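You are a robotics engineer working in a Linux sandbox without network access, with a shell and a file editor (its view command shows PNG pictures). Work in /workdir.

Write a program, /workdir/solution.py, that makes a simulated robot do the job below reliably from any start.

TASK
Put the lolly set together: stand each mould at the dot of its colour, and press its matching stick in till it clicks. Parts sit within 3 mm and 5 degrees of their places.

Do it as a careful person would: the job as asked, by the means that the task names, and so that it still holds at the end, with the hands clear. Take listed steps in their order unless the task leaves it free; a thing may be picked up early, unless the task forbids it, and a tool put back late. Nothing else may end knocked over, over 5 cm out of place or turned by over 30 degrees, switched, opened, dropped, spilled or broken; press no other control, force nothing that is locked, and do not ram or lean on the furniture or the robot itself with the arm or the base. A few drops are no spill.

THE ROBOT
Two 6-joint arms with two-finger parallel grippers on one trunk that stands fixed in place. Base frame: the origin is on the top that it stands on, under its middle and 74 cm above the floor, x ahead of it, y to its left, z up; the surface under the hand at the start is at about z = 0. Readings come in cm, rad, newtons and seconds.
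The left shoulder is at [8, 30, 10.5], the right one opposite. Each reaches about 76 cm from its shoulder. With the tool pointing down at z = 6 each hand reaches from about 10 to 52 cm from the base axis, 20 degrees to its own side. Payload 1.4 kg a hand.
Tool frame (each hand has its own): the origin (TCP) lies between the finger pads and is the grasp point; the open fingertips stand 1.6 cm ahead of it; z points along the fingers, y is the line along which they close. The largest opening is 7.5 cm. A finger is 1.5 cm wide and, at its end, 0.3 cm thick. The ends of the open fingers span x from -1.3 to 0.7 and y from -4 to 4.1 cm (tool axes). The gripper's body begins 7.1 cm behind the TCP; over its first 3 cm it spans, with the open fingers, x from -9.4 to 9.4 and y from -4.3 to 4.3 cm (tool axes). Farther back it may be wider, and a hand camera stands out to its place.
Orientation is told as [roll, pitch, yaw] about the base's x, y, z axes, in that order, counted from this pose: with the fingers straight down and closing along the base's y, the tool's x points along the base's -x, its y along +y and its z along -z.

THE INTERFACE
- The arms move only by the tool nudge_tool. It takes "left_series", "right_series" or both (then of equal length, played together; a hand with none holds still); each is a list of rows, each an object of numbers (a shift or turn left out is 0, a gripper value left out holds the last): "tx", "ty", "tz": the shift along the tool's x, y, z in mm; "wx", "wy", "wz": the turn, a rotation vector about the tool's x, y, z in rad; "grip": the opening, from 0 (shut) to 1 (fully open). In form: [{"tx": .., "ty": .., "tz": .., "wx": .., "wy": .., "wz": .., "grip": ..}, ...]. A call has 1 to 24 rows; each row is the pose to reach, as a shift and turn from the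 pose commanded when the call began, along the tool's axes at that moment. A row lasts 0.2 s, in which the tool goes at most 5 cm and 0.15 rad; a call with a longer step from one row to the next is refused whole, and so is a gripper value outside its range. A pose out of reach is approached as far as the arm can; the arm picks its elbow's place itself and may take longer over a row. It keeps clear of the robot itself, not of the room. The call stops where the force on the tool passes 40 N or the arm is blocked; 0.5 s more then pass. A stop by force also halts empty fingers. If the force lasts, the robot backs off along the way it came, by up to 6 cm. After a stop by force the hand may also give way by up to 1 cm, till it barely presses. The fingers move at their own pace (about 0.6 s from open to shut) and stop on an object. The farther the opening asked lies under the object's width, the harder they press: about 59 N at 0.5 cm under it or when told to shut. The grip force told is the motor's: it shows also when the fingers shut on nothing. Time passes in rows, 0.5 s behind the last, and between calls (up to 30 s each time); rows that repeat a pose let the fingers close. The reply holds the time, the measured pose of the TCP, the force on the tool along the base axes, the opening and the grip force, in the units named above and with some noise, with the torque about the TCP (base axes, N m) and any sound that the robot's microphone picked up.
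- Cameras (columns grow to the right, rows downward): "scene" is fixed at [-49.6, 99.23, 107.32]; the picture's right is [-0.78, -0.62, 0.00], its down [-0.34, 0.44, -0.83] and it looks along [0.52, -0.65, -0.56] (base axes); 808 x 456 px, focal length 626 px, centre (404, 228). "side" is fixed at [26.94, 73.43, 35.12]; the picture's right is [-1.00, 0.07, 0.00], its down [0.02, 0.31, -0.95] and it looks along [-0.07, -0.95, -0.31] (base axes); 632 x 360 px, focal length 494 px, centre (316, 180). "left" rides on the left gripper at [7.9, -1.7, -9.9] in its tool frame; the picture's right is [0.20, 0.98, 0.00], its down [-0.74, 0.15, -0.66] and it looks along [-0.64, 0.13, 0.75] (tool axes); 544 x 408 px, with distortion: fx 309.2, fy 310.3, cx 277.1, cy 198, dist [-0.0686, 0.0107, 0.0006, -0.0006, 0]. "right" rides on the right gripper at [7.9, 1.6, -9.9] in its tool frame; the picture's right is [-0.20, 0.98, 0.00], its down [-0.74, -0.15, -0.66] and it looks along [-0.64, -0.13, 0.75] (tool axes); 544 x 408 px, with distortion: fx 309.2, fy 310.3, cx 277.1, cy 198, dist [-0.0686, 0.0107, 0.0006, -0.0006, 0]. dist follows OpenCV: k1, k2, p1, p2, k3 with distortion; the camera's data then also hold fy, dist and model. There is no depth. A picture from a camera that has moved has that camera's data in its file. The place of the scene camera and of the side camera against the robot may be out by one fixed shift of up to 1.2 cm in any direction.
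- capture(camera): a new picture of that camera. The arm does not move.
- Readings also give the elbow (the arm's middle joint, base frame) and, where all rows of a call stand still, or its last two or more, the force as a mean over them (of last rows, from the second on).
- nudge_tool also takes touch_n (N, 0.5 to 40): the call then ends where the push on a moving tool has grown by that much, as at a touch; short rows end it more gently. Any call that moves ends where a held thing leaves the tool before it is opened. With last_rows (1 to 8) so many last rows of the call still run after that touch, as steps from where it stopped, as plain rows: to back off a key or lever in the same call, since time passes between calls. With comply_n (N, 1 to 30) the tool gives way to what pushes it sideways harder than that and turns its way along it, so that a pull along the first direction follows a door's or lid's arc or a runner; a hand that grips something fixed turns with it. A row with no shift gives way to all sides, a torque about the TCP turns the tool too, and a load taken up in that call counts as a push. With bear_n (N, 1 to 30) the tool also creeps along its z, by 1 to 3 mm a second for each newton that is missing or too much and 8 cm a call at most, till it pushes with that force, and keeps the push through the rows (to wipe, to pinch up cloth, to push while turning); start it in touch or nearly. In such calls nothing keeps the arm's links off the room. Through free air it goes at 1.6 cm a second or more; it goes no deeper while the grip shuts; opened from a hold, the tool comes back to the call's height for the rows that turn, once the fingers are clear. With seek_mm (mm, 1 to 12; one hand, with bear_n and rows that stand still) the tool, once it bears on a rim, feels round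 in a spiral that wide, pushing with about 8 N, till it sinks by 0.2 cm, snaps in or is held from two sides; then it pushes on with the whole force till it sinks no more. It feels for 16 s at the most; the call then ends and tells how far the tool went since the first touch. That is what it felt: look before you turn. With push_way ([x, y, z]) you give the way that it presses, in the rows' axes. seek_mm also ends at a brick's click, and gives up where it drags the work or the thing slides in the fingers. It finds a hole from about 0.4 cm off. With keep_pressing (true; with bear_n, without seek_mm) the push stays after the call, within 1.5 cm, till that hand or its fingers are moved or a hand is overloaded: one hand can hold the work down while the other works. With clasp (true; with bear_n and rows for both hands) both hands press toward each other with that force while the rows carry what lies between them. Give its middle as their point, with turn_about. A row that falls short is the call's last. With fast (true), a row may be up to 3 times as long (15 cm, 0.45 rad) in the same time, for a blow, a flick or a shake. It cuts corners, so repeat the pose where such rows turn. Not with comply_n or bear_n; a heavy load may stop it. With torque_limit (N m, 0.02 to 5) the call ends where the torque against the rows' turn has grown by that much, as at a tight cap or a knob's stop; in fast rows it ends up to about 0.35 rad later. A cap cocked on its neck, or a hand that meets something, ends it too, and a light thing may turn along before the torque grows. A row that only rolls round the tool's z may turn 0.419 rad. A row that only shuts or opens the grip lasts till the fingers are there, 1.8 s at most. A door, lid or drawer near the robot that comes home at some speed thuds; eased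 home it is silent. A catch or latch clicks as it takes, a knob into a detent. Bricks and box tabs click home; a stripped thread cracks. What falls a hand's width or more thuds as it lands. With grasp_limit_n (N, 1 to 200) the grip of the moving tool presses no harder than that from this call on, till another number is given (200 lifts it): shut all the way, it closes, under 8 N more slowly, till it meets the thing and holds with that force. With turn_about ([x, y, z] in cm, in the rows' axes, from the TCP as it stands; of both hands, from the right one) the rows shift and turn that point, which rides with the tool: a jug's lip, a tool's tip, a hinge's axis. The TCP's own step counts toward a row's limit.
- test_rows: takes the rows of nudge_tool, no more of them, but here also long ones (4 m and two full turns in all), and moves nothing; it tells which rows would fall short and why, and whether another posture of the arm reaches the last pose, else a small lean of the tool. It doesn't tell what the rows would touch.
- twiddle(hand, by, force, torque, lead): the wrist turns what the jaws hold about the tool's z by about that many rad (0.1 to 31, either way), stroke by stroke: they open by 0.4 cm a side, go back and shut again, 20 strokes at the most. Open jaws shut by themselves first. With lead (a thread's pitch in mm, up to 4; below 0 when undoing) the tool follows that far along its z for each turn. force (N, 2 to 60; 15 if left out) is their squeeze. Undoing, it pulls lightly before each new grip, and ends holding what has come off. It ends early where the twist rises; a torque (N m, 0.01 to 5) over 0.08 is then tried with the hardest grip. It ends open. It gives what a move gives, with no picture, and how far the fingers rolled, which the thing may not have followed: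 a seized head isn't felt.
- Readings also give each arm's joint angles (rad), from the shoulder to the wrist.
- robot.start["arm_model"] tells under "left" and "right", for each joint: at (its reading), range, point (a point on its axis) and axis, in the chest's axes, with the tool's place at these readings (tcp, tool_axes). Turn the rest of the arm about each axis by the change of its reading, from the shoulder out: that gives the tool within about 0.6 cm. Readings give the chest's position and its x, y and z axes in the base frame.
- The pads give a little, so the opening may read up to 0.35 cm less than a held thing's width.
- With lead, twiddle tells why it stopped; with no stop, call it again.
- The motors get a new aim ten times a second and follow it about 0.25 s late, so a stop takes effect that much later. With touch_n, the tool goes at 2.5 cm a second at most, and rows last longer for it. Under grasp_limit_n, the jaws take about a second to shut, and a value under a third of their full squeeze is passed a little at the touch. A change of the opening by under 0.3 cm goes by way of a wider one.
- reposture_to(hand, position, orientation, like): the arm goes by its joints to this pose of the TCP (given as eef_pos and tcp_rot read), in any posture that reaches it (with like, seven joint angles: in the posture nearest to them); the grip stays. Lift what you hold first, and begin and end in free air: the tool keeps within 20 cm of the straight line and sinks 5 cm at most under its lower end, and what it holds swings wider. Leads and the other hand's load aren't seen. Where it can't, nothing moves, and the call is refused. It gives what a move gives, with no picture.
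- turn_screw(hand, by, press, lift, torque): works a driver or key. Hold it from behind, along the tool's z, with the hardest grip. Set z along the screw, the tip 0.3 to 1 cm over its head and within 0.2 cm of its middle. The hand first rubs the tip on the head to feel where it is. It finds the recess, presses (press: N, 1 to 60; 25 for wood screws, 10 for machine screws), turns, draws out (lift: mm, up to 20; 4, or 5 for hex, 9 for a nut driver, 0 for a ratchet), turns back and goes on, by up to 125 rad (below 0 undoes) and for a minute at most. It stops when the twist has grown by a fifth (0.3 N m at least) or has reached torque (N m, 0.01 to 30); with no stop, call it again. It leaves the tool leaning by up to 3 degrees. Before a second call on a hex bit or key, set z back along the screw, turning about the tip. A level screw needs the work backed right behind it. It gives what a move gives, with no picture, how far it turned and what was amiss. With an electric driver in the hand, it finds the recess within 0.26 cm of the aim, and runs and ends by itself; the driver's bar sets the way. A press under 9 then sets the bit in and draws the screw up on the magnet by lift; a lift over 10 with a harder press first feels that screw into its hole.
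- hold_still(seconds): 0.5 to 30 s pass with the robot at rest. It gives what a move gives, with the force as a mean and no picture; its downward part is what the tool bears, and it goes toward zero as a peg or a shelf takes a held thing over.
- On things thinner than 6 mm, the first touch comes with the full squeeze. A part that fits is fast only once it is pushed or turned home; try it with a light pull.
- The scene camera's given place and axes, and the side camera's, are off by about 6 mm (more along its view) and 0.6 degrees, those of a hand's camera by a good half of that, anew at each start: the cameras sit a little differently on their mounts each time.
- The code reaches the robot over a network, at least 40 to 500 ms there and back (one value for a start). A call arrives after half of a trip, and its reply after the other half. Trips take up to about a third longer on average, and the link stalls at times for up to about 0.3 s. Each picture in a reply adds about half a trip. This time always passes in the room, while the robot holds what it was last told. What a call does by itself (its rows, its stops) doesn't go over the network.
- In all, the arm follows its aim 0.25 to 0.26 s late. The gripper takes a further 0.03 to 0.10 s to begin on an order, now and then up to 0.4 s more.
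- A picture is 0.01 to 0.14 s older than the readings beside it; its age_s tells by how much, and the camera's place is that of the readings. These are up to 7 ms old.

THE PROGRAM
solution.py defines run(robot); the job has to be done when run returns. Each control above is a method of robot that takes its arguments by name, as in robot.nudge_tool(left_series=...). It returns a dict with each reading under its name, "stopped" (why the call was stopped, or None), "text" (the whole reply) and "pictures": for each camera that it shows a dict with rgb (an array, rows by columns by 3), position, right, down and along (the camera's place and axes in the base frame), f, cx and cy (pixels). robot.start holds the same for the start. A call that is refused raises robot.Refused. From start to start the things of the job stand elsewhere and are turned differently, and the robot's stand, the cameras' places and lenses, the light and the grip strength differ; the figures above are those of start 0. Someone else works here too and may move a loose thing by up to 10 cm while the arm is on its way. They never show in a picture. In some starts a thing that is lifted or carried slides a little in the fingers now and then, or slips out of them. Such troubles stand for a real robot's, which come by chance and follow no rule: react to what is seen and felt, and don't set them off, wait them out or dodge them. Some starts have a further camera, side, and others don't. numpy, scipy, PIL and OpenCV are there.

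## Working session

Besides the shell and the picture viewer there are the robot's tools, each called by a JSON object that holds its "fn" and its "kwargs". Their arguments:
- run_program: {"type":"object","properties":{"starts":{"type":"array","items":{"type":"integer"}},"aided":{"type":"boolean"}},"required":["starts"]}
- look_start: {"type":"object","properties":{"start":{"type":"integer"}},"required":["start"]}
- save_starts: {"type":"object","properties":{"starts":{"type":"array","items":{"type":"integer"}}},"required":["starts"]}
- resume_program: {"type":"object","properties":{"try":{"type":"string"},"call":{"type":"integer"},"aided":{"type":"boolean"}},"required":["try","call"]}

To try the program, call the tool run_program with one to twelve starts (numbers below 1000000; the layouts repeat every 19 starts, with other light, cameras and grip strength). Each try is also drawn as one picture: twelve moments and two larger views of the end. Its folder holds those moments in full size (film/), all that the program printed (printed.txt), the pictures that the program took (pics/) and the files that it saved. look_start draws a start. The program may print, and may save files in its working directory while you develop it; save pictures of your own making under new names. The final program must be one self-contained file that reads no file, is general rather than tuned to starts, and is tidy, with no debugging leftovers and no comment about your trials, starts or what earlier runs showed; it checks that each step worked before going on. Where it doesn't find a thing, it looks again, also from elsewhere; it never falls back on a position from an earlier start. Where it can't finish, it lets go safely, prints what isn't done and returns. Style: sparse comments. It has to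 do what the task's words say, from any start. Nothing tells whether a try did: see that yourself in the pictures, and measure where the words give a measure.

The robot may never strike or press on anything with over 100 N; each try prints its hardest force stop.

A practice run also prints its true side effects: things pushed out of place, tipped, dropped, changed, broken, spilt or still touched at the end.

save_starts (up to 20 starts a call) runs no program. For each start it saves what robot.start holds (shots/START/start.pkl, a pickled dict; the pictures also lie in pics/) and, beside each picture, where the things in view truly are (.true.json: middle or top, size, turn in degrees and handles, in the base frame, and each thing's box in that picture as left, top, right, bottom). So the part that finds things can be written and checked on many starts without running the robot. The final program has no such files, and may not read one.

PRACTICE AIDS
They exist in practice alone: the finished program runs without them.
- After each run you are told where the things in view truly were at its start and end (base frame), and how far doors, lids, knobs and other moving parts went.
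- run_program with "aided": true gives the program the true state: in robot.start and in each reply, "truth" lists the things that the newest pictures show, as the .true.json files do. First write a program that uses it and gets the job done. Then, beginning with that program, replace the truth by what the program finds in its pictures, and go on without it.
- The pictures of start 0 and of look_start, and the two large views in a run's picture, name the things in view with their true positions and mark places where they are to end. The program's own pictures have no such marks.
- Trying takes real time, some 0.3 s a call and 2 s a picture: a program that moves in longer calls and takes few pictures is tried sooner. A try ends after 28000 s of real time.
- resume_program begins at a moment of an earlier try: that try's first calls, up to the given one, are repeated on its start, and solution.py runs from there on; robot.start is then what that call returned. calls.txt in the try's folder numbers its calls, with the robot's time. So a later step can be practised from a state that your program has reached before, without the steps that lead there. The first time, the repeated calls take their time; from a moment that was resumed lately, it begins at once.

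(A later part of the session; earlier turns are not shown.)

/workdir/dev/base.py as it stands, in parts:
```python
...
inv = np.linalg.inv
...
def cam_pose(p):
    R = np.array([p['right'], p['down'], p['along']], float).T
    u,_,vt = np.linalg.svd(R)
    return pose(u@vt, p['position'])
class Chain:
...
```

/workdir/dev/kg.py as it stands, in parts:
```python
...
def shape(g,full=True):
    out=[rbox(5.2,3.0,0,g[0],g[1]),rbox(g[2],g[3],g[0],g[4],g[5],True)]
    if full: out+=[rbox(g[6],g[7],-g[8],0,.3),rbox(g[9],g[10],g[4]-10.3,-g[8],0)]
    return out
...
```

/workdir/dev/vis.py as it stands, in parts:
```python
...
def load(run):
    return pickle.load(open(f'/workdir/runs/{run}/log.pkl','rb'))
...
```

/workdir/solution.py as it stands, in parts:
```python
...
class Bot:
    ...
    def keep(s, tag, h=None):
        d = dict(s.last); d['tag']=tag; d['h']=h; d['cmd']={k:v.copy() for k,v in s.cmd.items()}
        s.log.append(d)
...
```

View /workdir/v/a.png

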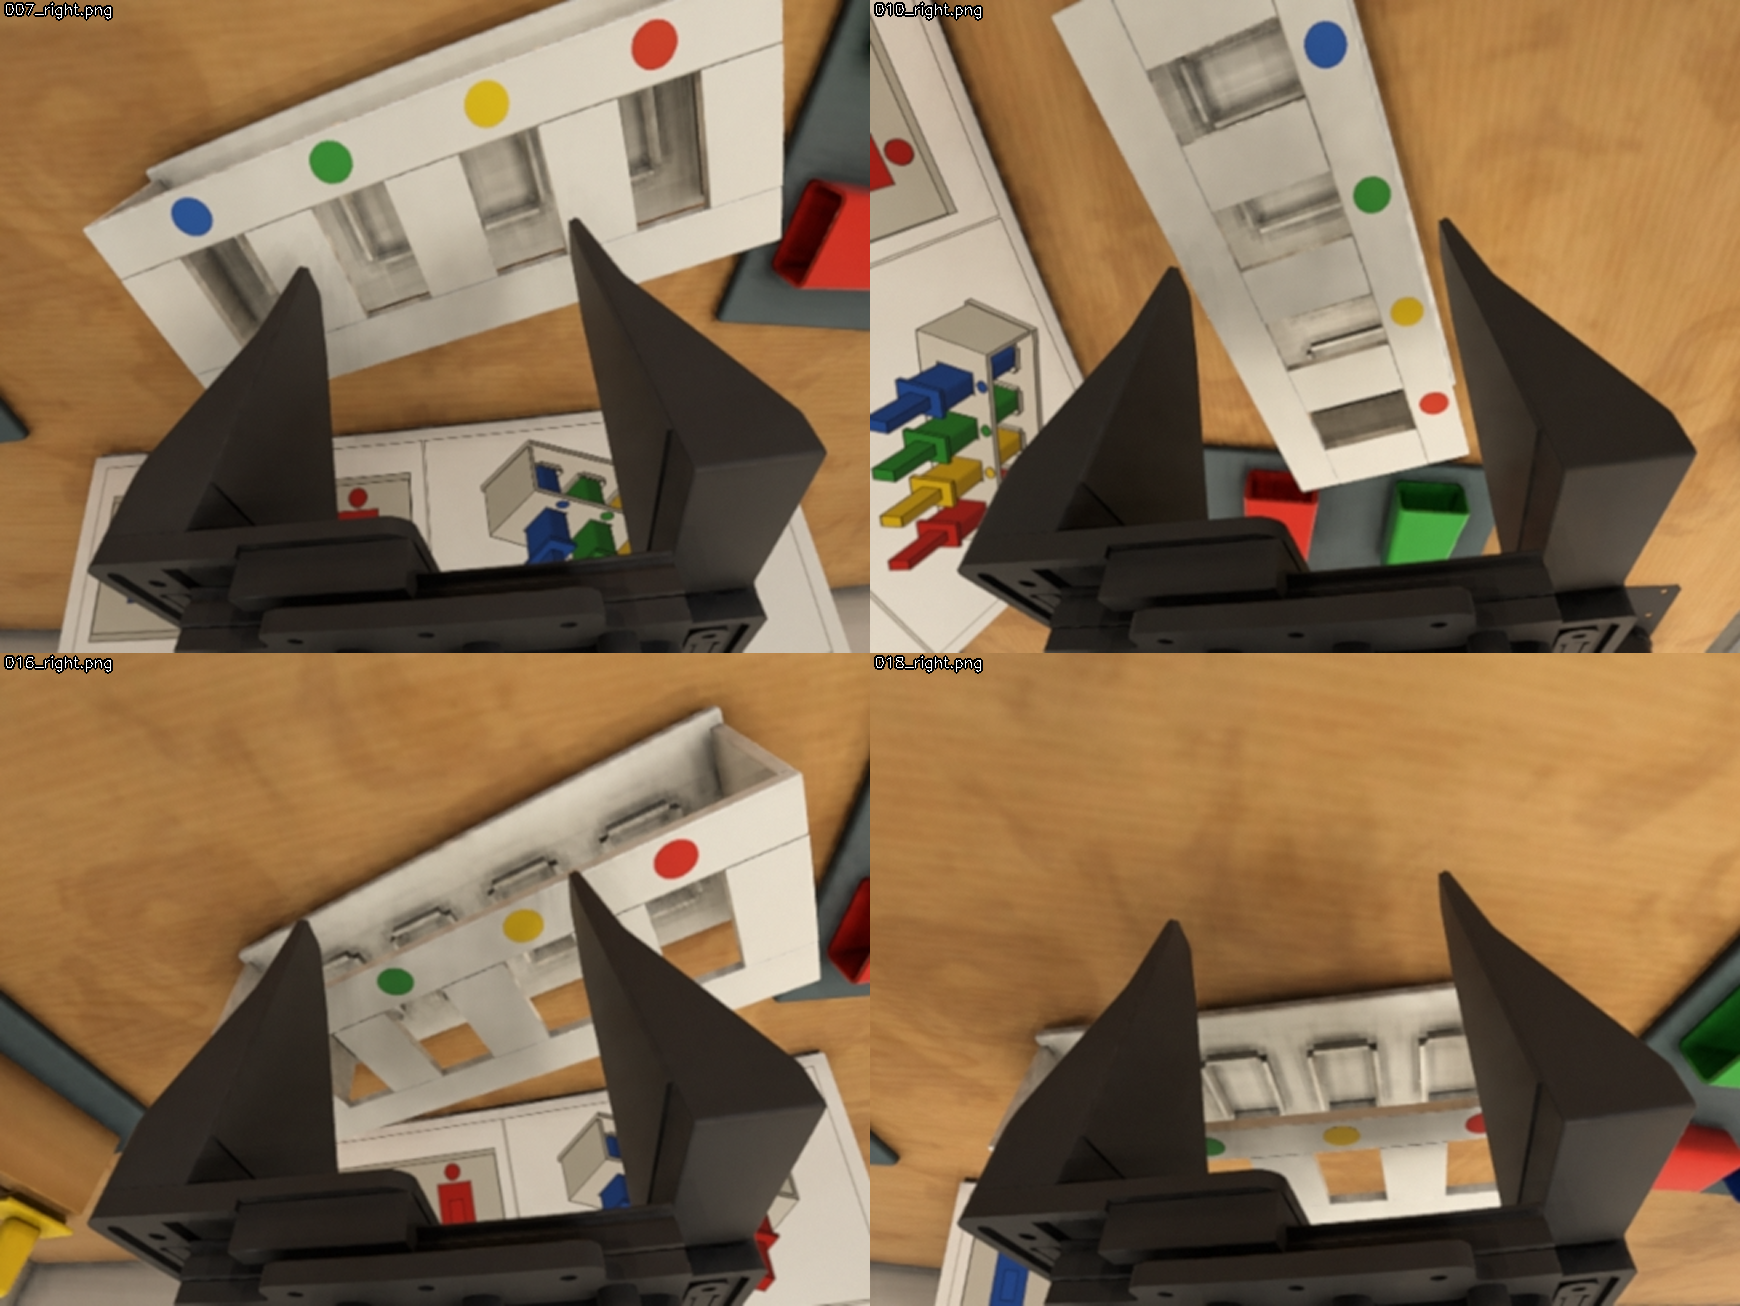

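```bash
mkdir -p /workdir/src; cd /workdir/src; cat > a_geo.py <<'E'
"""Puts the lolly set together. Lengths are in cm, poses are 4x4 matrices.

The left hand picks up a lying mould and hands it to the right, which stands it in its
slot. The right hand then presses in the sticks. All fine moves are steered by fitting
the parts' outlines to the hand cameras' pictures.
"""
from itertools import permutations

import cv2
import numpy as np
from numpy.linalg import inv, norm
from scipy.spatial.transform import Rotation


# ---------------------------------------------------------------- geometry

UP = np.array([0.0, 0.0, 1.0])
DOWN = np.diag([-1.0, 1.0, -1.0])


def rot(vector):
    return cv2.Rodrigues(np.asarray(vector, float))[0]


def rotvec(R):
    return Rotation.from_matrix(R[:3, :3]).as_rotvec()


def rx(degrees):
    return rot([np.radians(degrees), 0, 0])


def ry(degrees):
    return rot([0, np.radians(degrees), 0])


def rz(degrees):
    return rot([0, 0, np.radians(degrees)])


def pose(R=None, p=(0, 0, 0)):
    T = np.eye(4)
    if R is not None:
        T[:3, :3] = R
    T[:3, 3] = p
    return T


def shift(x=0.0, y=0.0, z=0.0):
    return pose(None, (x, y, z))


def tool(p, yaw=0.0, lean=0.0):
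    return pose(rz(yaw) @ ry(-lean) @ DOWN, p)


def apply(T, points):
    return np.asarray(points, float) @ T[:3, :3].T + T[:3, 3]


def placed(T, solids):
    return [apply(T, P) for P in solids]


def turned(T, R, pivot):
    return pose(R, pivot - R @ pivot) @ T


def between(A, B, t):
    R = A[:3, :3] @ rot(t * rotvec(A[:3, :3].T @ B[:3, :3]))
    return pose(R, (1 - t) * A[:3, 3] + t * B[:3, 3])


def apart(A, B):
    """Distance and angle (degrees) between two poses."""
    return norm(A[:3, 3] - B[:3, 3]), np.degrees(norm(rotvec(A[:3, :3].T @ B[:3, :3])))


def heading(v):
    return np.degrees(np.arctan2(v[1], v[0]))


def tilt(v):
    return np.degrees(np.arccos(np.clip(v[2], -1, 1)))


def onto(a, b):
    """The least rotation that takes direction a to b."""
    axis = np.cross(a, b)
    return rot(axis / (norm(axis) + 1e-12) * np.arctan2(norm(axis), a @ b))


def ring(w, d, z, r=0.0):
    corners = ((1, 1), (-1, 1), (-1, -1), (1, -1))
    arc = np.radians([0, 30, 60, 90] if r else [0])
    return np.array([[sx * (w / 2 - r) + r * np.cos(a), sy * (d / 2 - r) + r * np.sin(a), z]
                     for k, (sx, sy) in enumerate(corners) for a in arc + k * np.pi / 2])


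def block(w, d, z0, z1, r=0.0):
    return np.vstack([ring(w, d, z0, r), ring(w, d, z1, r)])


def loop(corners, gap):
    """Points along a closed polygon, with its direction at each."""
    points, ways = [], []
    for a, e in zip(corners, np.roll(corners, -1, 0) - corners):
        n = max(1, round(norm(e) / gap))
        points += [a + e * (i + 0.5) / n for i in range(n)]
        ways += [e] * n
    return np.array(points), np.array(ways)


# ---------------------------------------------------------------- the set and the hand

# Hue range and least saturation.
COLOURS = {'red': (-25, 15, 0.38), 'yellow': (40, 68, 0.66),
           'green': (85, 165, 0.38), 'blue': (200, 250, 0.48)}

# A part's frame: x across its width, z up as assembled, origin where cap and mouth meet.
HALF_TURN = pose(rz(180))
SHAPES = {
    'mould': [np.vstack([ring(4.8, 2.6, 0, 0.47), ring(4.16, 2.28, -8.8, 0.5)])],
    'stick': [block(5.2, 3.0, 0, 0.2, 0.18),
              np.vstack([block(2.32, 1.17, 0.2, 4.2, 0.36), ring(2.2, 1.06, 4.4, 0.3),
                         ring(1.98, 0.82, 4.5, 0.18), ring(1.62, 0.46, 4.55)]),
              block(4.2, 2.0, -0.7, 0, 0.3),
              block(1.2, 0.25, -5.75, -0.7)]}
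LENGTH = {'mould': 8.8, 'stick': 5.75}
INNER_RIM = loop(ring(4.37, 2.17, 0, 0.25), 0.1)

# The stand's frame: y along the row of slots, dots towards -x, origin on the table.
PLATE_Z, SEAT_Z, PITCH, DOT_X, DOT_R = 6.3, 9.2, 5.2, -3.48, 0.69
SLOT_YS = PITCH * (np.arange(4) - 1.5)
PLATE = loop(ring(9.0, 23.4, PLATE_Z)[::-1], 0.35)
HOLE = loop(ring(4.74, 2.62, PLATE_Z), 0.25)
DOT = loop(ring(2 * DOT_R + 1e-3, 2 * DOT_R + 1e-3, PLATE_Z, DOT_R)[np.arange(16) % 4 > 0], 0.2)

# Sections of a finger: z, front x, back x, inner y, outer y (tool axes, from the pad).
FINGER = [(1.6, 0.64, -0.44, 0.02, 0.29), (0.23, 0.67, -1.65, 0.01, 0.51),
          (-1.17, 0.68, -2.92, 0.09, 0.76), (-3.31, 0.69, -4.83, 0.22, 1.63),
          (-5.38, 0.66, -7.5, 0.34, 2.53), (-6.26, 0.67, -9.0, 0.27, 2.52)]
MOUNTS = {'left': pose(rot(np.radians([-34.33, -27.98, 74.70])), [7.92, -1.58, -9.95]),
          'right': pose(rot(np.radians([-29.50, -36.28, 96.80])), [7.88, 1.68, -9.92])}


def finger_solids(width):
    solids = []
    for side in (1, -1):
        cuts = [np.array([[x, side * (width / 2 + y), z] for x, y in
                          ((front, inner), (front, outer), (back, inner + 0.25), (back, inner))])
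                for z, front, back, inner, outer in FINGER]
        solids += [np.vstack(pair) for pair in zip(cuts, cuts[1:])]
    return solids


def hand_solids(width):
    palm = block(6.0, max(width + 5.4, 9.0), -8.0, -6.0) + [-2.25, 0, 0]
    return finger_solids(width) + [palm]


E
cat > b_vis.py <<'E'
# ---------------------------------------------------------------- pictures

def flat(P):
    return P[..., :2] / np.maximum(P[..., 2:], 1e-2)


def hull(P):
    return cv2.convexHull(flat(P).astype(np.float32), returnPoints=False)[:, 0]


def sample(image, uv):
    uv = uv.astype(np.float32)
    return cv2.remap(image, uv[..., 0], uv[..., 1], cv2.INTER_LINEAR, borderMode=cv2.BORDER_REPLICATE)


def grown(mask, pixels):
    return cv2.dilate(mask.astype(np.uint8), np.ones((2 * pixels + 1,) * 2, np.uint8)) > 0


def centroid(mask):
    m = cv2.moments(mask.astype(np.uint8), True)
    return np.array([m['m10'], m['m01']]) / max(m['m00'], 1)


class View:
    """One picture, with its camera's pose and the pixels that the hand hides."""

    def __init__(self, picture):
        self.image = np.asarray(picture['rgb'], np.float32)
        self.size = self.image.shape[:2]
        self.f = np.array([picture['f'], picture.get('fy', picture['f'])])
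        self.c = np.array([picture['cx'], picture['cy']])
        self.dist = np.array(picture.get('dist', np.zeros(5)), float)
        axes = np.array([picture['right'], picture['down'], picture['along']], float).T
        self.T = pose(Rotation.from_matrix(axes).as_matrix(), picture['position'])
        self.hidden = np.zeros(self.size, bool)
        self.smooth = cv2.GaussianBlur(self.image, (0, 0), 0.7)
        hue, sat, val = cv2.split(cv2.cvtColor(self.smooth / 255, cv2.COLOR_RGB2HSV))
        self.masks = {colour: ((hue - low) % 360 < high - low) & (sat > least) & (sat * val > 0.09)
                      for colour, (low, high, least) in COLOURS.items()}

    def pixels(self, P):
        """Projects points given in the camera's frame."""
        x, y = np.moveaxis(flat(P), -1, 0)
        k1, k2, p1, p2, k3 = self.dist
        r2 = np.minimum(x * x + y * y, 2.5)
        g = 1 + r2 * (k1 + r2 * (k2 + r2 * k3))
        return np.stack([x * g + 2 * p1 * x * y + p2 * (r2 + 2 * x * x),
                         y * g + 2 * p2 * x * y + p1 * (r2 + 2 * y * y)], -1) * self.f + self.c

    def project(self, points):
        return self.pixels(apply(inv(self.T), points))

    def ray(self, uv):
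        K = np.array([[self.f[0], 0, self.c[0]], [0, self.f[1], self.c[1]], [0, 0, 1]])
        d = np.append(cv2.undistortPoints(np.array([[uv]], float), K, self.dist), 1)
        return self.T[:3, :3] @ d / norm(d)

    def at_height(self, uv, z):
        d = self.ray(uv)
        return self.T[:3, 3] + d * (z - self.T[2, 3]) / min(d[2], -0.02)

    def cover(self, solids):
        """The pixels that convex solids cover."""
        mask = np.zeros(self.size, np.uint8)
        t = np.arange(4)[None, :, None] / 4
        for P in placed(inv(self.T), solids):
            if P[:, 2].min() > 0.5:
                H = P[hull(P)]
                rim = (H[:, None] * (1 - t) + np.roll(H, -1, 0)[:, None] * t).reshape(-1, 3)
                corners = np.round(np.clip(self.pixels(rim), -3000, 3000) * 8).astype(np.int32)
                cv2.fillPoly(mask, [corners], 1, cv2.LINE_8, 3)
        return mask > 0

    def hiding(self, solids, margin=3):
        return self.hidden | grown(self.cover(solids), margin)

    def shows(self, uv, hidden):
        u, v = np.round(np.clip(uv, -10, 1e4)).astype(int).T
        ok = (u >= 4) & (u < self.size[1] - 4) & (v >= 4) & (v < self.size[0] - 4)
        ok[ok] = ~hidden[v[ok], u[ok]]
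        return ok

    def blobs(self, colour, hidden, least=12):
        mask = cv2.morphologyEx((self.masks[colour] & ~hidden).astype(np.uint8), cv2.MORPH_CLOSE, np.ones((3, 3)))
        n, labels, stats, _ = cv2.connectedComponentsWithStats(mask)
        return [labels == i for i in range(1, n) if stats[i, cv2.CC_STAT_AREA] >= least]

    def outline(self, solids, T):
        """Points and directions along the silhouette, in the solids' own frame."""
        C = inv(self.T) @ T
        rims = [P[hull(apply(C, P))] for P in solids]
        polygons = [flat(apply(C, R)) * self.f for R in rims]
        points, ways = [], []
        for R, polygon in zip(rims, polygons):
            sides = norm(np.roll(polygon, -1, 0) - polygon, axis=1)
            run = np.append(0, np.cumsum(sides))
            at = np.arange(1.5, run[-1], max(3.0, run[-1] / 400))
            k = np.searchsorted(run, at) - 1
            D = (np.roll(R, -1, 0) - R)[k]
            P = R[k] + D * ((at - run[k]) / sides[k])[:, None]
            q = flat(apply(C, P)) * self.f
            free = np.ones(len(P), bool)
            for other in polygons:
                if other is not polygon:
                    e = np.roll(other, -1, 0) - other
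                    n = np.c_[e[:, 1], -e[:, 0]] / (norm(e, axis=1)[:, None] + 1e-9)
                    free &= (q @ n.T - (other * n).sum(1)).max(1) > 1.0
            points.append(P[free])
            ways.append(D[free])
        return np.vstack(points), np.vstack(ways)

    def edges_near(self, uv, n, reach, mask):
        """Offsets along n to where the mask ends or, with no mask, the picture darkens."""
        t = np.arange(-reach - 3, reach + 3.01, 0.5)
        at = uv[:, None] + t[None, :, None] * n[:, None]
        aside = np.c_[-n[:, 1], n[:, 0]][:, None]
        profile = sum(sample(self.image, at + k * aside) for k in (-1, 0, 1)) / 3
        step = profile[:, :-3] - profile[:, 3:]
        t = (t[:-3] + t[3:]) / 2
        strength = norm(step, axis=2) / 1.7
        if mask is None:
            strength, gate = strength * (step.sum(2) > 0), 1
        else:
            m = np.pad(sample(mask.astype(np.float32), at), ((0, 0), (4, 4)), mode='edge')
            gate = np.maximum(m[:, :-11], m[:, 2:-9]) * (1 - m[:, 10:-1])
        peak = np.zeros(strength.shape, bool)
        peak[:, 2:-2] = (strength[:, 2:-2] >= strength[:, 1:-3]) & (strength[:, 2:-2] > strength[:, 3:-1])
        score = np.sqrt(strength) * gate * peak * np.exp(-0.5 * (t / reach) ** 2) * (abs(t) <= reach + 0.5)
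        i, k = np.arange(len(uv)), np.clip(score.argmax(1), 2, len(t) - 3)
        a, b, c = strength[i, k - 2], strength[i, k], strength[i, k + 2]
        offset = t[k] + np.clip(0.5 * (a - c) / np.minimum(a - 2 * b + c, -1e-6), -0.5, 0.5)
        return offset, (score[i, k] > 1.5) & (b > 7)

    def align(self, T, prior, sigma, P, targets, n, scale):
        """Robust Gauss-Newton steps that bring model points P onto their target edges."""
        sigma = np.append(sigma[:3], np.radians(sigma[3:]))
        for _ in range(3):
            C = inv(self.T) @ T
            X = apply(C, P)
            uv = self.pixels(X)
            miss = ((uv - targets) * n).sum(1)
            G = np.stack([((self.pixels(X + 1e-4 * C[:3, k]) - uv) * n).sum(1) / 1e-4 for k in range(3)], 1)
            J = np.c_[G, np.cross(P, G)]
            weight = 0.5 / (1 + (miss / scale) ** 2) ** 2
            off = inv(prior) @ T
            pull = np.append(off[:3, 3], rotvec(off)) / sigma ** 2
            d = -np.linalg.solve(J.T @ (J * weight[:, None]) + np.diag(sigma ** -2.0), J.T @ (weight * miss) + pull)
            T = T @ pose(rot(d[3:]), d[:3])
        return T, ((self.project(apply(T, P)) - targets) * n).sum(1)

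    def fit(self, edges, prior, sigma, start=None, reaches=(12, 8, 5, 3, 2)):
        """Fits a pose to the picture; gives it with the share of the edges in view that agree.

        edges(T) lists (points, directions, colour mask, hidden pixels); sigma is the
        prior's spread along and about its own axes, in cm and degrees.
        """
        T = prior if start is None else start
        for reach in reaches:
            found, seen = [], 0
            for P, D, mask, hidden in edges(T):
                uv = self.project(apply(T, P))
                e = self.project(apply(T, P + 1e-3 * D)) - uv
                n = np.c_[e[:, 1], -e[:, 0]] / (norm(e, axis=1)[:, None] + 1e-12)
                k = self.shows(uv, hidden)
                if k.any():
                    offset, ok = self.edges_near(uv[k], n[k], reach, mask)
                    found.append(np.c_[P[k], uv[k] + offset[:, None] * n[k], n[k]][ok])
                    seen += k.sum()
            if seen < 25:
                return T, 0.0
            F = np.vstack(found)
            T, miss = self.align(T, prior, sigma, F[:, :3], F[:, 3:5], F[:, 5:], 0.7 * reach)
        return T, (abs(miss) < 1.0).sum() / seen


def fit_mount(view, side, width):
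    """Where the camera sits on the hand, from the outline of the open fingers."""
    s = view.smooth
    dark = (s.max(2) < 95) & (s[..., 0] > s[..., 2] - 4) & (np.ptp(s, axis=2) < 30)
    fingers = finger_solids(width)

    def edges(T):
        P, D = view.outline(fingers, T)
        k = (P[:, 2] > -5.3) & (view.project(apply(T, P))[:, 1] < 300)
        return [(P[k], D[k], dark, view.hidden)]

    T, share = view.fit(edges, view.T @ inv(MOUNTS[side]), [0.35] * 3 + [0.3] * 3, reaches=(24, 16, 10, 6, 3, 2))
    return inv(T) @ view.T, share


def fit_part(view, kind, colour, prior, sigma, hidden=None, start=None, **options):
    hidden = view.hidden if hidden is None else hidden

    def edges(T):
        groups = [(*view.outline(SHAPES[kind], T), view.masks[colour], hidden)]
        eye = apply(inv(T), view.T[:3, 3])
        if kind == 'mould' and eye[2] > 1:
            P, D = INNER_RIM
            near = (np.cross(D, UP) * (eye - P)).sum(1) > 0.2 * norm(D, axis=1) * norm(eye)
            groups.append((P[near], D[near], None, hidden))
        return groups

    return view.fit(edges, prior, sigma, start, **options)


def overlap(a, b):
    return np.count_nonzero(a & b) / max(np.count_nonzero(a | b), 1)


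def middle(kind, T):
    return apply(T, [0, 0, -4.4 if kind == 'mould' else 0.8])


def centred(view, kind, T, blob, hidden, level=False):
    """Shifts a pose, level or across the view, till its silhouette sits on the blob."""
    aim = centroid(blob)
    for i in range(3):
        p = middle(kind, T)
        uv = view.project(p)
        if i:
            uv = uv + aim - centroid(cover)
        else:
            uv = aim
        q = view.at_height(uv, p[2]) if level else view.T[:3, 3] + view.ray(uv) * norm(p - view.T[:3, 3])
        T = shift(*(q - p)) @ T
        cover = view.cover(placed(T, SHAPES[kind])) & ~hidden
        if not cover.any():
            break
    return T, overlap(cover, blob)


def find_dots(view):
    dots = []
    for colour in COLOURS:
        for blob in view.blobs(colour, view.hidden):
            uv = centroid(blob)
            p = view.at_height(uv, PLATE_Z)
            expected = cv2.contourArea(view.project(DOT[0] + p * [1, 1, 0]).astype(np.float32))
            if 0.55 < blob.sum() / (expected + 1e-6) < 1.8:
                dots.append((colour, p, uv))
    return dots


def stand_guesses(view, slots):
    """Poses of the stand that its dots suggest, each with the slots by colour and the dots used."""
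    dots, guesses = find_dots(view), []
    for (ca, a, _), (cb, b, _) in permutations(dots, 2):
        ya, yb = (slots[ca], slots[cb]) if slots else SLOT_YS[[0, 3]]
        if ca == cb or yb < ya or not 0.8 < norm(b - a) / (yb - ya) < 1.25:
            continue
        T = pose(rz(heading(b - a) - 90), (a + b) / 2) @ shift(-DOT_X, -(ya + yb) / 2, -PLATE_Z)
        used = {}
        for y in SLOT_YS:
            spot = a + (b - a) * (y - ya) / (yb - ya)
            used.update({c: (y, uv) for c, p, uv in dots
                         if norm(p - spot) < 0.9 and (not slots or slots[c] == y)})
        if slots or len({y for y, _ in used.values()}) == 4:
            guesses.append((T, slots or {c: y for c, (y, _) in used.items()}, list(used.values())))
    return sorted(guesses, key=lambda guess: -len(guess[2]))[:4]


def fit_stand(view, prior, slots, hidden, dots=(), spread=3.0):
    sigma, start = [3, 3, 1.5, spread, spread, 8], prior
    if dots:
        P = np.repeat([[DOT_X, y, PLATE_Z] for y, _ in dots], 2, 0)
        targets = np.repeat([uv for _, uv in dots], 2, 0)
        start, _ = view.align(prior, prior, sigma, P, targets, np.tile(np.eye(2), (len(dots), 1)), 30)
    groups = [(*PLATE, None, hidden)]
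    for colour, y in slots.items():
        groups.append((HOLE[0] + [0, y, 0], HOLE[1], None, hidden))
        groups.append(((DOT[0] + [DOT_X, y, 0])[::-1], -DOT[1][::-1], view.masks[colour], hidden))
    return view.fit(lambda T: groups, prior, sigma, start)


E
cat > c_arm.py <<'E'
# ---------------------------------------------------------------- arms

class Setback(Exception):
    """A step did not come off."""


class Chain:
    """An arm's kinematics, to tell which poses it reaches."""
    JOINTS = [0, 1, 3, 4, 5, 6]

    def __init__(self, model, chest):
        self.at = np.array(model['at'])[self.JOINTS]
        self.limits = np.array(model['range'])[self.JOINTS]
        self.points = np.array(model['point'])[self.JOINTS] + chest
        axes = np.array(model['axis'], float)[self.JOINTS]
        self.axes = axes / norm(axes, axis=1)[:, None]
        self.tool = pose(Rotation.from_matrix(np.array(model['tool_axes']).T).as_matrix(), model['tcp'] + chest)

    def forward(self, q):
        T, points, axes = np.eye(4), [], []
        for angle, point, axis in zip(q - self.at, self.points, self.axes):
            points.append(apply(T, point))
            axes.append(T[:3, :3] @ axis)
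            T = T @ turned(np.eye(4), rot(axis * angle), point)
        T = T @ self.tool
        return T, np.hstack([np.cross(axes, T[:3, 3] - points), axes]).T

    def solve(self, T, margin=0.04):
        q, weight = self.at.copy(), np.array([1, 1, 1, 20, 20, 20])
        q[0] += np.radians(heading(T[:3, 3] - self.points[0]) - heading(self.tool[:3, 3] - self.points[0]))
        for _ in range(40):
            F, J = self.forward(q)
            miss = np.append(T[:3, 3] - F[:3, 3], rotvec(T[:3, :3] @ F[:3, :3].T)) * weight
            if norm(miss) < 0.02:
                return q
            J = J * weight[:, None]
            d = np.linalg.solve(J.T @ J + 0.5 * np.eye(6), J.T @ miss)
            last = q
            q = np.clip(q + d * min(1, 0.5 / abs(d).max()), self.limits[:, 0] + margin, self.limits[:, 1] - margin)
            if abs(q - last).max() < 1e-4:
                break
        return None


class Arm:
    def __init__(self, robot, side, readings):
        self.robot, self.side, self.readings = robot, side, readings
        self.chain = Chain(readings['arm_model'][side], np.array(readings['chest position'], float))
        self.base = self.chain.points[0] * [1, 1, 0]
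        self.mount = MOUNTS[side]
        self.bend = np.eye(4)  # the hand's true attitude against the one read
        self.aim = self.read()
        self.load = None

    def read(self):
        R = Rotation.from_euler('xyz', self.readings[self.side + '_tcp_rot']).as_matrix()
        return pose(R @ DOWN, self.readings[self.side + '_eef_pos'])

    @property
    def pose(self):
        return self.read() @ self.bend

    @property
    def width(self):
        return self.readings[self.side + '_gripper_width']

    def view(self, picture):
        view = View(picture)
        view.T = self.pose @ self.mount
        view.hidden = view.hiding(placed(self.pose, hand_solids(self.width)), 2)
        return view

    def look(self):
        return self.view(self.robot.capture(camera=self.side)['pictures'][self.side])

    def calibrate(self, picture):
        mount, share = fit_mount(View(picture), self.side, self.width)
        if share > 0.5:
            self.mount = mount
        return share > 0.5

    def level(self, view, T):
        """Corrects the hand's attitude by T, a pose seen to be tilted but known to be level."""
        before = self.pose
        fix = turned(np.eye(4), onto(T[:3, 2], UP), before[:3, 3])
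        self.bend = inv(self.read()) @ fix @ before
        view.T = fix @ view.T
        return fix @ T

    def reaches(self, T):
        return self.chain.solve(T @ inv(self.bend)) is not None

    def leaning(self, T, pivot=None, most=60):
        """T, leant outwards about the pivot as little as the wrist's range allows."""
        out = (T[:3, 3] - self.base) * [1, 1, 0]
        axis = np.cross(out / norm(out), UP)
        for lean in np.radians([a for a in (*range(12), *range(12, 61, 3)) if a <= most]):
            L = turned(T, rot(axis * lean), T[:3, 3] if pivot is None else pivot)
            if self.reaches(L):
                return L
        raise Setback(f'the {self.side} hand cannot reach {np.round(T[:3, 3])}')

    def play(self, aims, grip=None, **options):
        """Sends commanded poses as rows; false if the arm was stopped or fell short."""
        for first in range(0, len(aims), 24):
            rows = []
            for T in aims[first:first + 24]:
                D = inv(self.aim) @ T
                values = np.append(10 * D[:3, 3], rotvec(D)).tolist()
                rows.append(dict(zip(('tx', 'ty', 'tz', 'wx', 'wy', 'wz'), values)))
                if grip is not None:
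                    rows[-1]['grip'] = float(np.clip(grip / 7.5, 0, 1))
            reply = self.robot.nudge_tool(**{self.side + '_series': rows}, **options)
            self.readings.update(reply)
            self.aim = T
            if reply['stopped'] or 'out of reach' in reply['text']:
                self.aim = self.read()
                return False
        return True

    def line(self, start, end, step):
        distance, angle = apart(start, end)
        n = int(max(1, np.ceil(distance / step), np.ceil(angle / 7)))
        return [between(start, end, (i + 1) / n) for i in range(n)]

    def move(self, *goals, step=3.0, grip=None):
        aims = [self.aim]
        for goal in goals:
            aims += self.line(aims[-1], goal @ inv(self.bend), step)
        if not self.play(aims[1:] + aims[-1:], grip):
            raise Setback(f'the {self.side} arm was stopped')

    def nudge(self, goal, step=1.0):
        """Moves by what is missing to the goal, which takes up the arm's sag and lag."""
        now = self.pose
        R = goal[:3, :3] @ now[:3, :3].T
        aim = pose(R @ self.aim[:3, :3], self.aim[:3, 3] + goal[:3, 3] - now[:3, 3])
        return self.play(self.line(self.aim, aim, step) + [aim])

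    def settle(self, goal, within=0.1, tries=4):
        for _ in range(tries):
            distance, angle = apart(self.pose, goal)
            if distance < within and angle < 7 * within or not self.nudge(goal):
                break

    def grip(self, width):
        self.play([self.aim] * 4, width)
        return self.width


E
```

```text
(no output)
```

```bash
cd /workdir/src; python - <<'E'
s=open('a_geo.py').read()
s=s.replace("DOT = loop(ring(2 * DOT_R + 1e-3, 2 * DOT_R + 1e-3, PLATE_Z, DOT_R)[np.arange(16) % 4 > 0], 0.2)",
"DOT = loop(np.array([rz(-a) @ [DOT_R + 0.01, 0, PLATE_Z] for a in range(0, 360, 18)]), 1.0)")
open('a_geo.py','w').write(s)
s=open('b_vis.py').read()
s=s.replace("groups.append(((DOT[0] + [DOT_X, y, 0])[::-1], -DOT[1][::-1], view.masks[colour], hidden))","groups.append((DOT[0] + [DOT_X, y, 0], DOT[1], view.masks[colour], hidden))")
s=s.replace('''def find_dots(view):''','''def on_table(p):
    return 8 < p[0] < 56 and -64 < p[1] < 42


def find_part(view, kind, colour, hidden):
    """The best resting pose of a part in the picture, with a score up to 1."""
    best = None, 0.0
    for blob in view.blobs(colour, hidden, 40):
        for rest in RESTS[kind]:
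            T, _ = centred(view, kind, rest, blob, hidden, True)
            size = view.cover(placed(T, SHAPES[kind])).sum()
            if not on_table(middle(kind, T)) or not 0.25 < blob.sum() / (size + 1) < 2.5:
                continue
            guesses = [centred(view, kind, pose(rz(yaw)) @ rest, blob, hidden, True) for yaw in range(0, 360, 15)]
            for guess, match in sorted(guesses, key=lambda g: -g[1])[:5]:
                if match > 0.5:
                    best = max(best, refit(view, kind, colour, guess, blob, hidden), key=lambda b: b[1])
    return best


def refit(view, kind, colour, guess, blob, hidden):
    upright = abs(guess[:3, :3].T @ UP)
    T, share = fit_part(view, kind, colour, guess, [1.0] * 3 + list(2.5 + 8 * upright), hidden)
    return T, share * overlap(view.cover(placed(T, SHAPES[kind])) & ~hidden, blob)


def find_dots(view):''')
open('b_vis.py','w').write(s)
s=open('a_geo.py').read()
s=s.replace("INNER_RIM =","RESTS = {'mould': [pose(ry(90) @ rz(90), [0, 0, 1.8])], 'stick': [shift(z=7.55)]}\nINNER_RIM =")
open('a_geo.py','w').write(s)
E
cat > d_job.py <<'E'
# ---------------------------------------------------------------- the job

# The tool's pose in a part's frame.
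SIDE_GRIP = {'mould': pose(rx(-90), [0, 0.8, -6.6]) @ tool([0, 0, 0], -90, 15)}
TOP_GRIP = {'mould': tool([0, 0, -0.3], 0, 10), 'stick': tool([0, 0, 2.9], 0, 15)}
HANDOVER = pose(rx(55), [24, -1, 17])
PARKED = {'left': tool([26, 24, 17], -45), 'right': tool([20, -30, 18])}
LOOKOUTS = {'left': [(35, 18, -80), (35, 6, -80)], 'right': [(34, -16, 0), (36, -45, -70), (36, -45, 0)]}


class Job:
    def __init__(self, robot):
        self.robot = robot
        readings = dict(robot.start)
        self.left, self.right = (Arm(robot, side, readings) for side in ('left', 'right'))
        self.parts = {}  # where loose parts were last seen, by (kind, colour)
        self.fitted = set()
        self.stand = self.slots = None

    # ---- knowing where things are

    def seat(self, colour):
        return self.stand @ shift(0, self.slots[colour], SEAT_Z)

    def solids(self, keep=lambda kind, colour: True):
        known = {**self.parts, **{key: self.seat(key[1]) for key in self.fitted}}
        return [P for key, T in known.items() if keep(*key) for P in placed(T, SHAPES[key[0]])]

    def others(self, view, kind, colour):
        """Pixels to ignore when looking for a part: the hand and its like-coloured mate."""
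        return view.hiding(self.solids(lambda k, c: c == colour and k != kind))

    def see_stand(self, arm, view):
        solids = self.solids(lambda *key: key in self.fitted)
        if arm.load:
            kind, _, grip = arm.load
            solids += placed(arm.pose @ grip, SHAPES[kind])
        hidden = view.hiding(solids, 4)
        guesses = stand_guesses(view, self.slots)
        if self.slots:
            guesses = guesses[:1] + [(self.stand, self.slots, ())]
        fits = [(*fit_stand(view, T, slots, hidden, dots), slots) for T, slots, dots in guesses]
        T, share, slots = max(fits, key=lambda fit: fit[1], default=(None, 0, None))
        if share < 0.45 or tilt(T[:3, 2]) > 10:
            return False
        self.stand, self.slots = arm.level(view, T), slots
        return True

    def see_part(self, view, kind, colour):
        T, score = find_part(view, kind, colour, self.others(view, kind, colour))
        if score > 0.45:
            self.parts[kind, colour] = T
        return score > 0.45

    def see_load(self, arm, view):
        """Measures how the held part sits in the fingers."""
        kind, colour, grip = arm.load
        closing = abs(grip[1, :3]) > 0.7
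        sigma = np.append(np.where(closing, 0.05, 0.6), np.where(closing, 6.0, 0.8))
        T, share = fit_part(view, kind, colour, arm.pose @ grip, sigma, self.others(view, kind, colour),
                            reaches=(20, 12, 8, 5, 3, 2))
        if share < 0.5:
            raise Setback(f'the {colour} {kind} is not seen in the hand')
        arm.load = kind, colour, inv(arm.pose) @ T
        return T

    def look_at(self, arm, x, y, yaw):
        spot = np.array([x, y, 18.0]) - rz(yaw) @ [5, 0, 0]
        self.travel(arm, arm.leaning(tool(spot, yaw)))
        return arm.look()

    def survey(self):
        for arm in (self.left, self.right):
            arm.calibrate(self.robot.start['pictures'][arm.side])
            arm.move(arm.leaning(shift(z=18 - arm.pose[2, 3]) @ arm.pose))
            for x, y, yaw in LOOKOUTS[arm.side]:
                view = self.look_at(arm, x, y, yaw)
                if arm is self.right and self.stand is None:
                    self.see_stand(arm, view)
                kind = 'mould' if arm is self.left else 'stick'
                for colour in COLOURS:
                    if (kind, colour) not in self.parts:
                        self.see_part(view, kind, colour)
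            self.travel(arm, arm.leaning(PARKED[arm.side]))

    # ---- moving about

    def travel(self, arm, goal, grip=None):
        """Goes up, across and down, clear of all known things."""
        start = arm.pose
        a, b = start[:2, 3], goal[:2, 3]
        points = [[*a, 3.5]] + [p for P in self.solids() for p in P]
        if self.stand is not None:
            points += list(apply(self.stand, PLATE[0]))
        points = np.array(points)
        t = np.clip((points[:, :2] - a) @ (b - a) / (norm(b - a) ** 2 + 1e-9), 0, 1)
        near = norm(points[:, :2] - a - t[:, None] * (b - a), axis=1) < 7
        below = 1.6
        if arm.load:
            kind, _, held = arm.load
            below = max(T[2, 3] - apply(T @ held, np.vstack(SHAPES[kind]))[:, 2].min() for T in (start, goal))
        height = points[near, 2].max() + below + 1.5
        n = int(norm(b - a) / 8) + 1
        route = [between(start, goal, i / n) for i in range(n + 1)]
        route = [arm.leaning(shift(z=max(height - T[2, 3], 0)) @ T) for T in route]
        arm.move(*route, goal, grip=grip)

    def either_way(self, arm, T, grip):
        """Of a part's two like poses, the one that the arm grips with the least turn of its wrist."""
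        out = T[:3, 3] - arm.base
        return min((T, T @ HALF_TURN), key=lambda P: (P @ grip)[:3, 0] @ out)

    # ---- picking

    def pick(self, arm, kind, colour):
        def gripping():
            T = self.parts[kind, colour]
            if kind == 'mould':
                T = T if T[2, 1] > 0 else T @ HALF_TURN
                return turned(T, onto(T[:3, 1], UP), middle(kind, T)) @ SIDE_GRIP[kind]
            return self.either_way(arm, T, TOP_GRIP[kind]) @ TOP_GRIP[kind]

        opening = 7.5 if kind == 'mould' else 3.6
        self.travel(arm, arm.leaning(shift(z=7) @ gripping()), opening)
        for height in (3.5, 0, 0):
            before = gripping()
            if not self.see_part(arm.look(), kind, colour):
                raise Setback(f'the {colour} {kind} is not where it was')
            goal = arm.leaning(shift(z=height) @ gripping())
            if height or apart(arm.pose, goal)[0] > 1:
                arm.move(goal, step=1.5)
            arm.settle(goal, 0.15, 3)
        T = self.parts.pop((kind, colour))
        grip = inv(arm.pose) @ T
        arm.grip(0)
        arm.load = kind, colour, grip
        start = arm.pose
        for rise in (2, 4, 6.5):
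            arm.nudge(arm.leaning(shift(z=rise) @ start, T[:3, 3] - 0.8 * UP))
        self.see_load(arm, arm.look())

    def hand_over(self):
        left, right = self.left, self.right
        kind, colour, grip = left.load
        if grip[2, 1] > 0:
            grip = grip @ HALF_TURN
            left.load = kind, colour, grip
        self.travel(left, HANDOVER @ inv(grip))
        T = self.see_load(left, left.look())
        grip = left.load[2]
        self.travel(right, right.leaning(T @ TOP_GRIP[kind] @ shift(z=-9)), 4.8)
        for back in (4.5, 0, 0):
            view = right.look()
            hand = placed(inv(grip), hand_solids(left.width))
            hidden = view.hiding(placed(T, hand))
            if back:
                blobs = view.blobs(colour, view.hidden, 100)
                blob = min(blobs, key=lambda b: norm(centroid(b) - view.project(middle(kind, T))))
                T, _ = centred(view, kind, T, blob, hidden)
            for _ in range(2):
                hidden = view.hiding(placed(T, hand))
                T, share = fit_part(view, kind, colour, T, [1, 1, 1, 6, 6, 6], hidden)
            if share < 0.5:
                raise Setback(f'the {colour} {kind} is not seen for the handover')
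            goal = T @ TOP_GRIP[kind] @ shift(z=-back)
            if apart(right.pose, goal)[0] > 1:
                right.move(goal, step=1.5)
            right.settle(goal, 0.15, 3)
        held = inv(right.pose) @ T
        right.grip(0)
        right.load = kind, colour, held
        left.grip(7.5)
        left.load = None
        left.move(left.pose @ shift(2, 0, -6))
        self.see_load(right, right.look())
        self.travel(left, left.leaning(PARKED['left']))

    # ---- fitting

    def over_seat(self, height):
        """The right tool's pose that holds its load so high over the seat."""
        kind, colour, grip = self.right.load
        seat = self.either_way(self.right, self.seat(colour), inv(grip))
        mouth = PLATE_Z - SEAT_Z if kind == 'mould' else 0
        pivot = apply(seat, [0, 0, max(mouth, height - LENGTH[kind])])
        return self.right.leaning(seat @ shift(z=height) @ inv(grip), pivot)

    def measure(self):
        view = self.right.look()
        self.see_load(self.right, view)
        if not self.see_stand(self.right, view):
            raise Setback('the stand is not seen')
        kind, colour, grip = self.right.load
        seat = self.either_way(self.right, self.seat(colour), inv(grip))
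        return inv(seat) @ self.right.pose @ grip

    def release(self, opening):
        arm = self.right
        kind, colour, _ = arm.load
        arm.grip(opening)
        arm.load = None
        self.fitted.add((kind, colour))
        arm.move(arm.leaning(shift(z=4.5) @ arm.pose), step=1.5)
        arm.look()

    def stand_mould(self, colour):
        arm = self.right
        self.pick(self.left, 'mould', colour)
        self.hand_over()
        self.travel(arm, self.over_seat(8.5))
        self.measure()
        for height in (7.3, 6.5, 6.4, 5, 3, 1.5, 0.7, 0, -0.3):
            arm.nudge(self.over_seat(height))
            arm.settle(self.over_seat(height), 0.07, 2)
            self.measure()
        self.release(4.2)

    def press_stick(self, colour):
        arm = self.right
        self.pick(arm, 'stick', colour)
        self.travel(arm, self.over_seat(7.5))
        self.measure()
        for height in (6.5, 4.5, 2.5, 1.5, 1.0, 0.5, 0):
            arm.nudge(self.over_seat(height))
            arm.settle(self.over_seat(height), 0.07, 2)
            self.measure()
        for _ in range(6):
            arm.play([shift(z=-0.6) @ arm.aim] * 3)
            self.measure()
            if 'click' in arm.readings['text']:
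                break
        arm.move(arm.pose)
        self.release(3.0)

    def run(self):
        self.survey()
        order = sorted(COLOURS, key=lambda colour: -self.seat(colour)[1, 3])
        for colour in order:
            self.stand_mould(colour)
        for colour in order:
            self.press_stick(colour)
        self.travel(self.right, self.right.leaning(PARKED['right']))


def run(robot):
    Job(robot).run()
E
cat > z_dev.py <<'E'


# ======== dev hooks
import os, traceback, time
np.set_printoptions(precision=2, suppress=True, linewidth=200)
_f = None; _n = [0]; _truth = {}
def tr(*a):
    _f.write(' '.join(str(x) for x in a) + '\n'); _f.flush()
def pv(T): return f'{T[:3,3]} {np.degrees(rotvec(T))}'
class Spy:
    def __init__(s, r): s.r = r; s.start = r.start; s.Refused = r.Refused
    def __getattr__(s, name):
        def call(**k):
            r = getattr(s.r, name)(**k); _n[0] += 1
            for t in r.get('truth', []) or []: _truth[t['name']] = t
            if name != 'capture':
                ex = [l for l in r['text'].split('\n') if l and not l.startswith(('left_', 'right_', 'time', 'chest')) and 'joints allow' not in l]
                if ex or r['stopped']: tr(f'  #{_n[0]} TEXT', r['stopped'], ex)
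            return r
        return call
def wrap(owner, name, after):
    old = getattr(owner, name) if not isinstance(owner, dict) else owner[name]
    def new(*a, **k):
        r = old(*a, **k); after(r, *a, **k); return r
    if isinstance(owner, dict): owner[name] = new
    else: setattr(owner, name, new)
def announce(owner, name):
    old = getattr(owner, name)
    def new(s, *a, **k):
        tr(f'#{_n[0]} t={s.left.readings["time"]} == {name}', [x.side if isinstance(x, Arm) else x for x in a if isinstance(x, (str, Arm))]); return old(s, *a, **k)
    setattr(owner, name, new)
def _played(r, s, aims, grip=None, **k):
    R = s.read(); A = aims[-1]
    tr(f'  #{_n[0]} {s.side[0]} n={len(aims)} at {R[:3,3]} off {R[:3,3]-A[:3,3]} {np.degrees(rotvec(R[:3,:3]@A[:3,:3].T))} F {np.array(s.readings[s.side+"_wrist_force"])} w {s.width}', k or '')
wrap(Arm, 'play', _played)
_views = []
def _looked(v, s): v.n = _n[0]; v.side = s.side; v.marks = []; _flush(); _views.append(v)
wrap(Arm, 'look', _looked)
def _flush():
    while _views:
        v = _views.pop(); S = 2
        a = cv2.resize(v.image[..., ::-1].astype(np.uint8), None, fx=S, fy=S, interpolation=cv2.INTER_CUBIC)
        for uv, col in v.marks:
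            for u in (uv + .5) * S - .5:
                if abs(u).max() < 5000: cv2.circle(a, (int(round(u[0])), int(round(u[1]))), 1, col, -1)
        os.makedirs('ov', exist_ok=True); cv2.imwrite(f'ov/{v.n:03d}.jpg', a, [1, 88])
def mark(v, P, col):
    if hasattr(v, 'marks'): v.marks.append((v.project(P), col))
def mark_part(v, kind, T, col=(255, 255, 0)): mark(v, apply(T, v.outline(SHAPES[kind], T)[0]), col)
_last = {}
wrap(globals(), 'fit_part', lambda r, v, kind, *a, **k: _last.update(part=r, view=v, kind=kind))
wrap(globals(), 'fit_stand', lambda r, *a, **k: _last.setdefault('stands', []).append(round(float(r[1]), 2)))
def _found(r, v, kind, colour, *a, **k):
    if r[0] is None: return tr(f'  #{_n[0]} find {colour} {kind}: none')
    mark_part(v, kind, r[0]); T = r[0]; t = _truth.get(f'{colour} lolly {kind}')
    tr(f'  #{_n[0]} find {colour} {kind} {r[1]:.2f} mid {middle(kind,T)} zaxis {T[:3,2]} xhead {heading(T[:3,0]):.1f}', (t['centre'], t['yaw']) if t else '')
wrap(globals(), 'find_part', _found)
def _stand(r, s, arm, v):
    t = _truth.get('lolly stand')
    if r:
        mark(v, apply(s.stand, np.vstack([PLATE[0]] + [HOLE[0] + [0, y, 0] for y in SLOT_YS])), (255, 0, 255))
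        tr(f'  #{_n[0]} stand {_last.pop("stands", None)} {s.stand[:3,3]} {heading(s.stand[:3,0]):.1f} bend {np.degrees(rotvec(arm.bend))}', (t['centre'], t['yaw'] + 90) if t else '')
    else: tr(f'  #{_n[0]} stand NOT SEEN', _last.pop('stands', None))
wrap(Job, 'see_stand', _stand)
def _load(T, s, arm, v):
    mark_part(v, arm.load[0], T); tr(f'  #{_n[0]} load {_last["part"][1]:.2f} tool in part {pv(inv(arm.load[2]) @ pose(DOWN))}')
wrap(Job, 'see_load', _load)
wrap(Job, 'measure', lambda r, s, *a, **k: tr(f'  #{_n[0]} MEASURE {pv(r)} tip {apply(r, [0, 0, -LENGTH[s.right.load[0]]])}'))
wrap(Arm, 'calibrate', lambda r, s, p: tr('calibrate', r, s.mount[:3, 3]))
for _name in ('survey', 'pick', 'hand_over', 'stand_mould', 'press_stick', 'release', 'travel'): announce(Job, _name)
_run = run
def run(robot):
    global _f
    _f = open('trace.txt', 'w'); t0 = time.process_time()
    for t in robot.start.get('truth', []): _truth[t['name']] = t
    try: _run(Spy(robot))
    except Exception:
        tr(traceback.format_exc()); print(traceback.format_exc()[-500:])
    _flush(); print('calls', _n[0], 'cpu', round(time.process_time() - t0))
E
cat > build.sh <<'E'
#!/bin/sh
cd /workdir/src
cat a_geo.py b_vis.py c_arm.py d_job.py > ../solution.py
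[ "$1" = final ] || cat z_dev.py >> ../solution.py
python -c "import sys; sys.path.insert(0,'/workdir'); import solution"
E
chmod +x build.sh; ./build.sh
```

```text
(no output)
```

{"fn": "run_program", "kwargs": {"starts": [4], "aided": true}}

```text
start 4: the program ran to its end; ended at 175 s after 148 calls; force stops 2, the hardest at 46 N; side effects: lolly stand is still touched; lolly mould yellow is still touched; picture: runs/008_start4/film.png
truly, at the start (base frame, cm): lolly stand middle [34.3, -13.0, 3.2], turned -72.0 degrees; red lolly mould middle [37.2, 8.4, 2.0], turned -96.0 degrees; yellow lolly mould middle [28.6, 21.8, 2.0], turned -96.0 degrees; green lolly mould middle [27.2, 9.5, 2.0], turned -96.0 degrees; blue lolly mould middle [38.5, 20.8, 2.0], turned -96.0 degrees; red lolly stick middle [33.7, -47.4, 7.0], turned -81.0 degrees; yellow lolly stick middle [46.0, -45.6, 7.0], turned -81.0 degrees; green lolly stick middle [27.6, -48.4, 7.0], turned -81.0 degrees; blue lolly stick middle [39.9, -46.5, 7.0], turned -81.0 degrees; mould board middle [32.9, 15.1, 0.4], turned -96.0 degrees; stick board middle [36.8, -47.0, 3.4], turned -81.0 degrees; wooden tray middle [40.0, 62.2, 1.3], turned -90.0 degrees; folded green t-shirt middle [11.6, 60.8, 3.0], turned -89.0 degrees; folded green t-shirt middle [12.1, 61.3, 1.0], turned -91.0 degrees
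truly, at the end (base frame, cm): lolly stand middle [33.1, -13.1, 3.2], turned -66.0 degrees; red lolly mould middle [29.9, -6.0, 5.3], turned -66.0 degrees; yellow lolly mould middle [33.5, -10.0, 8.5], turned -67.0 degrees; green lolly mould middle [27.2, 9.5, 2.0], turned -96.0 degrees; blue lolly mould middle [38.5, 20.8, 2.0], turned -96.0 degrees; red lolly stick middle [33.7, -47.4, 7.0], turned -81.0 degrees; yellow lolly stick middle [46.0, -45.6, 7.0], turned -81.0 degrees; green lolly stick middle [27.6, -48.4, 7.0], turned -81.0 degrees; blue lolly stick middle [39.9, -46.5, 7.0], turned -81.0 degrees; mould board middle [32.9, 15.1, 0.4], turned -96.0 degrees; lolly set leaflet middle [59.2, -13.7, 13.3], turned -86.0 degrees; stick board middle [36.8, -47.0, 3.4], turned -81.0 degrees; folded green t-shirt middle [11.6, 60.8, 3.0], turned -89.0 degrees; folded green t-shirt middle [12.1, 61.3, 1.0], turned -91.0 degrees; wooden tray middle [40.0, 62.2, 1.3], turned -90.0 degrees
  self.measure()
    ~~~~~~~~~~~~^^
  File "solution.py", line 883, in new
    r = old(*a, **k); after(r, *a, **k); return r
  File "solution.py", line 803, in measure
    self.see_load(self.right, view)
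    ~~~~~~~~~~~~~^^^^^^^^^^^^^^^^^^
  File "solution.py", line 883, in new
    r = old(*a, **k); after(r, *a, **k); return r
  File "solution.py", line 676, in see_load
    raise Setback(f'the {colour} {kind} is not seen in the hand')
<run_path>.Setback: the yellow mould is not seen in the hand

calls 148 cpu 9
```

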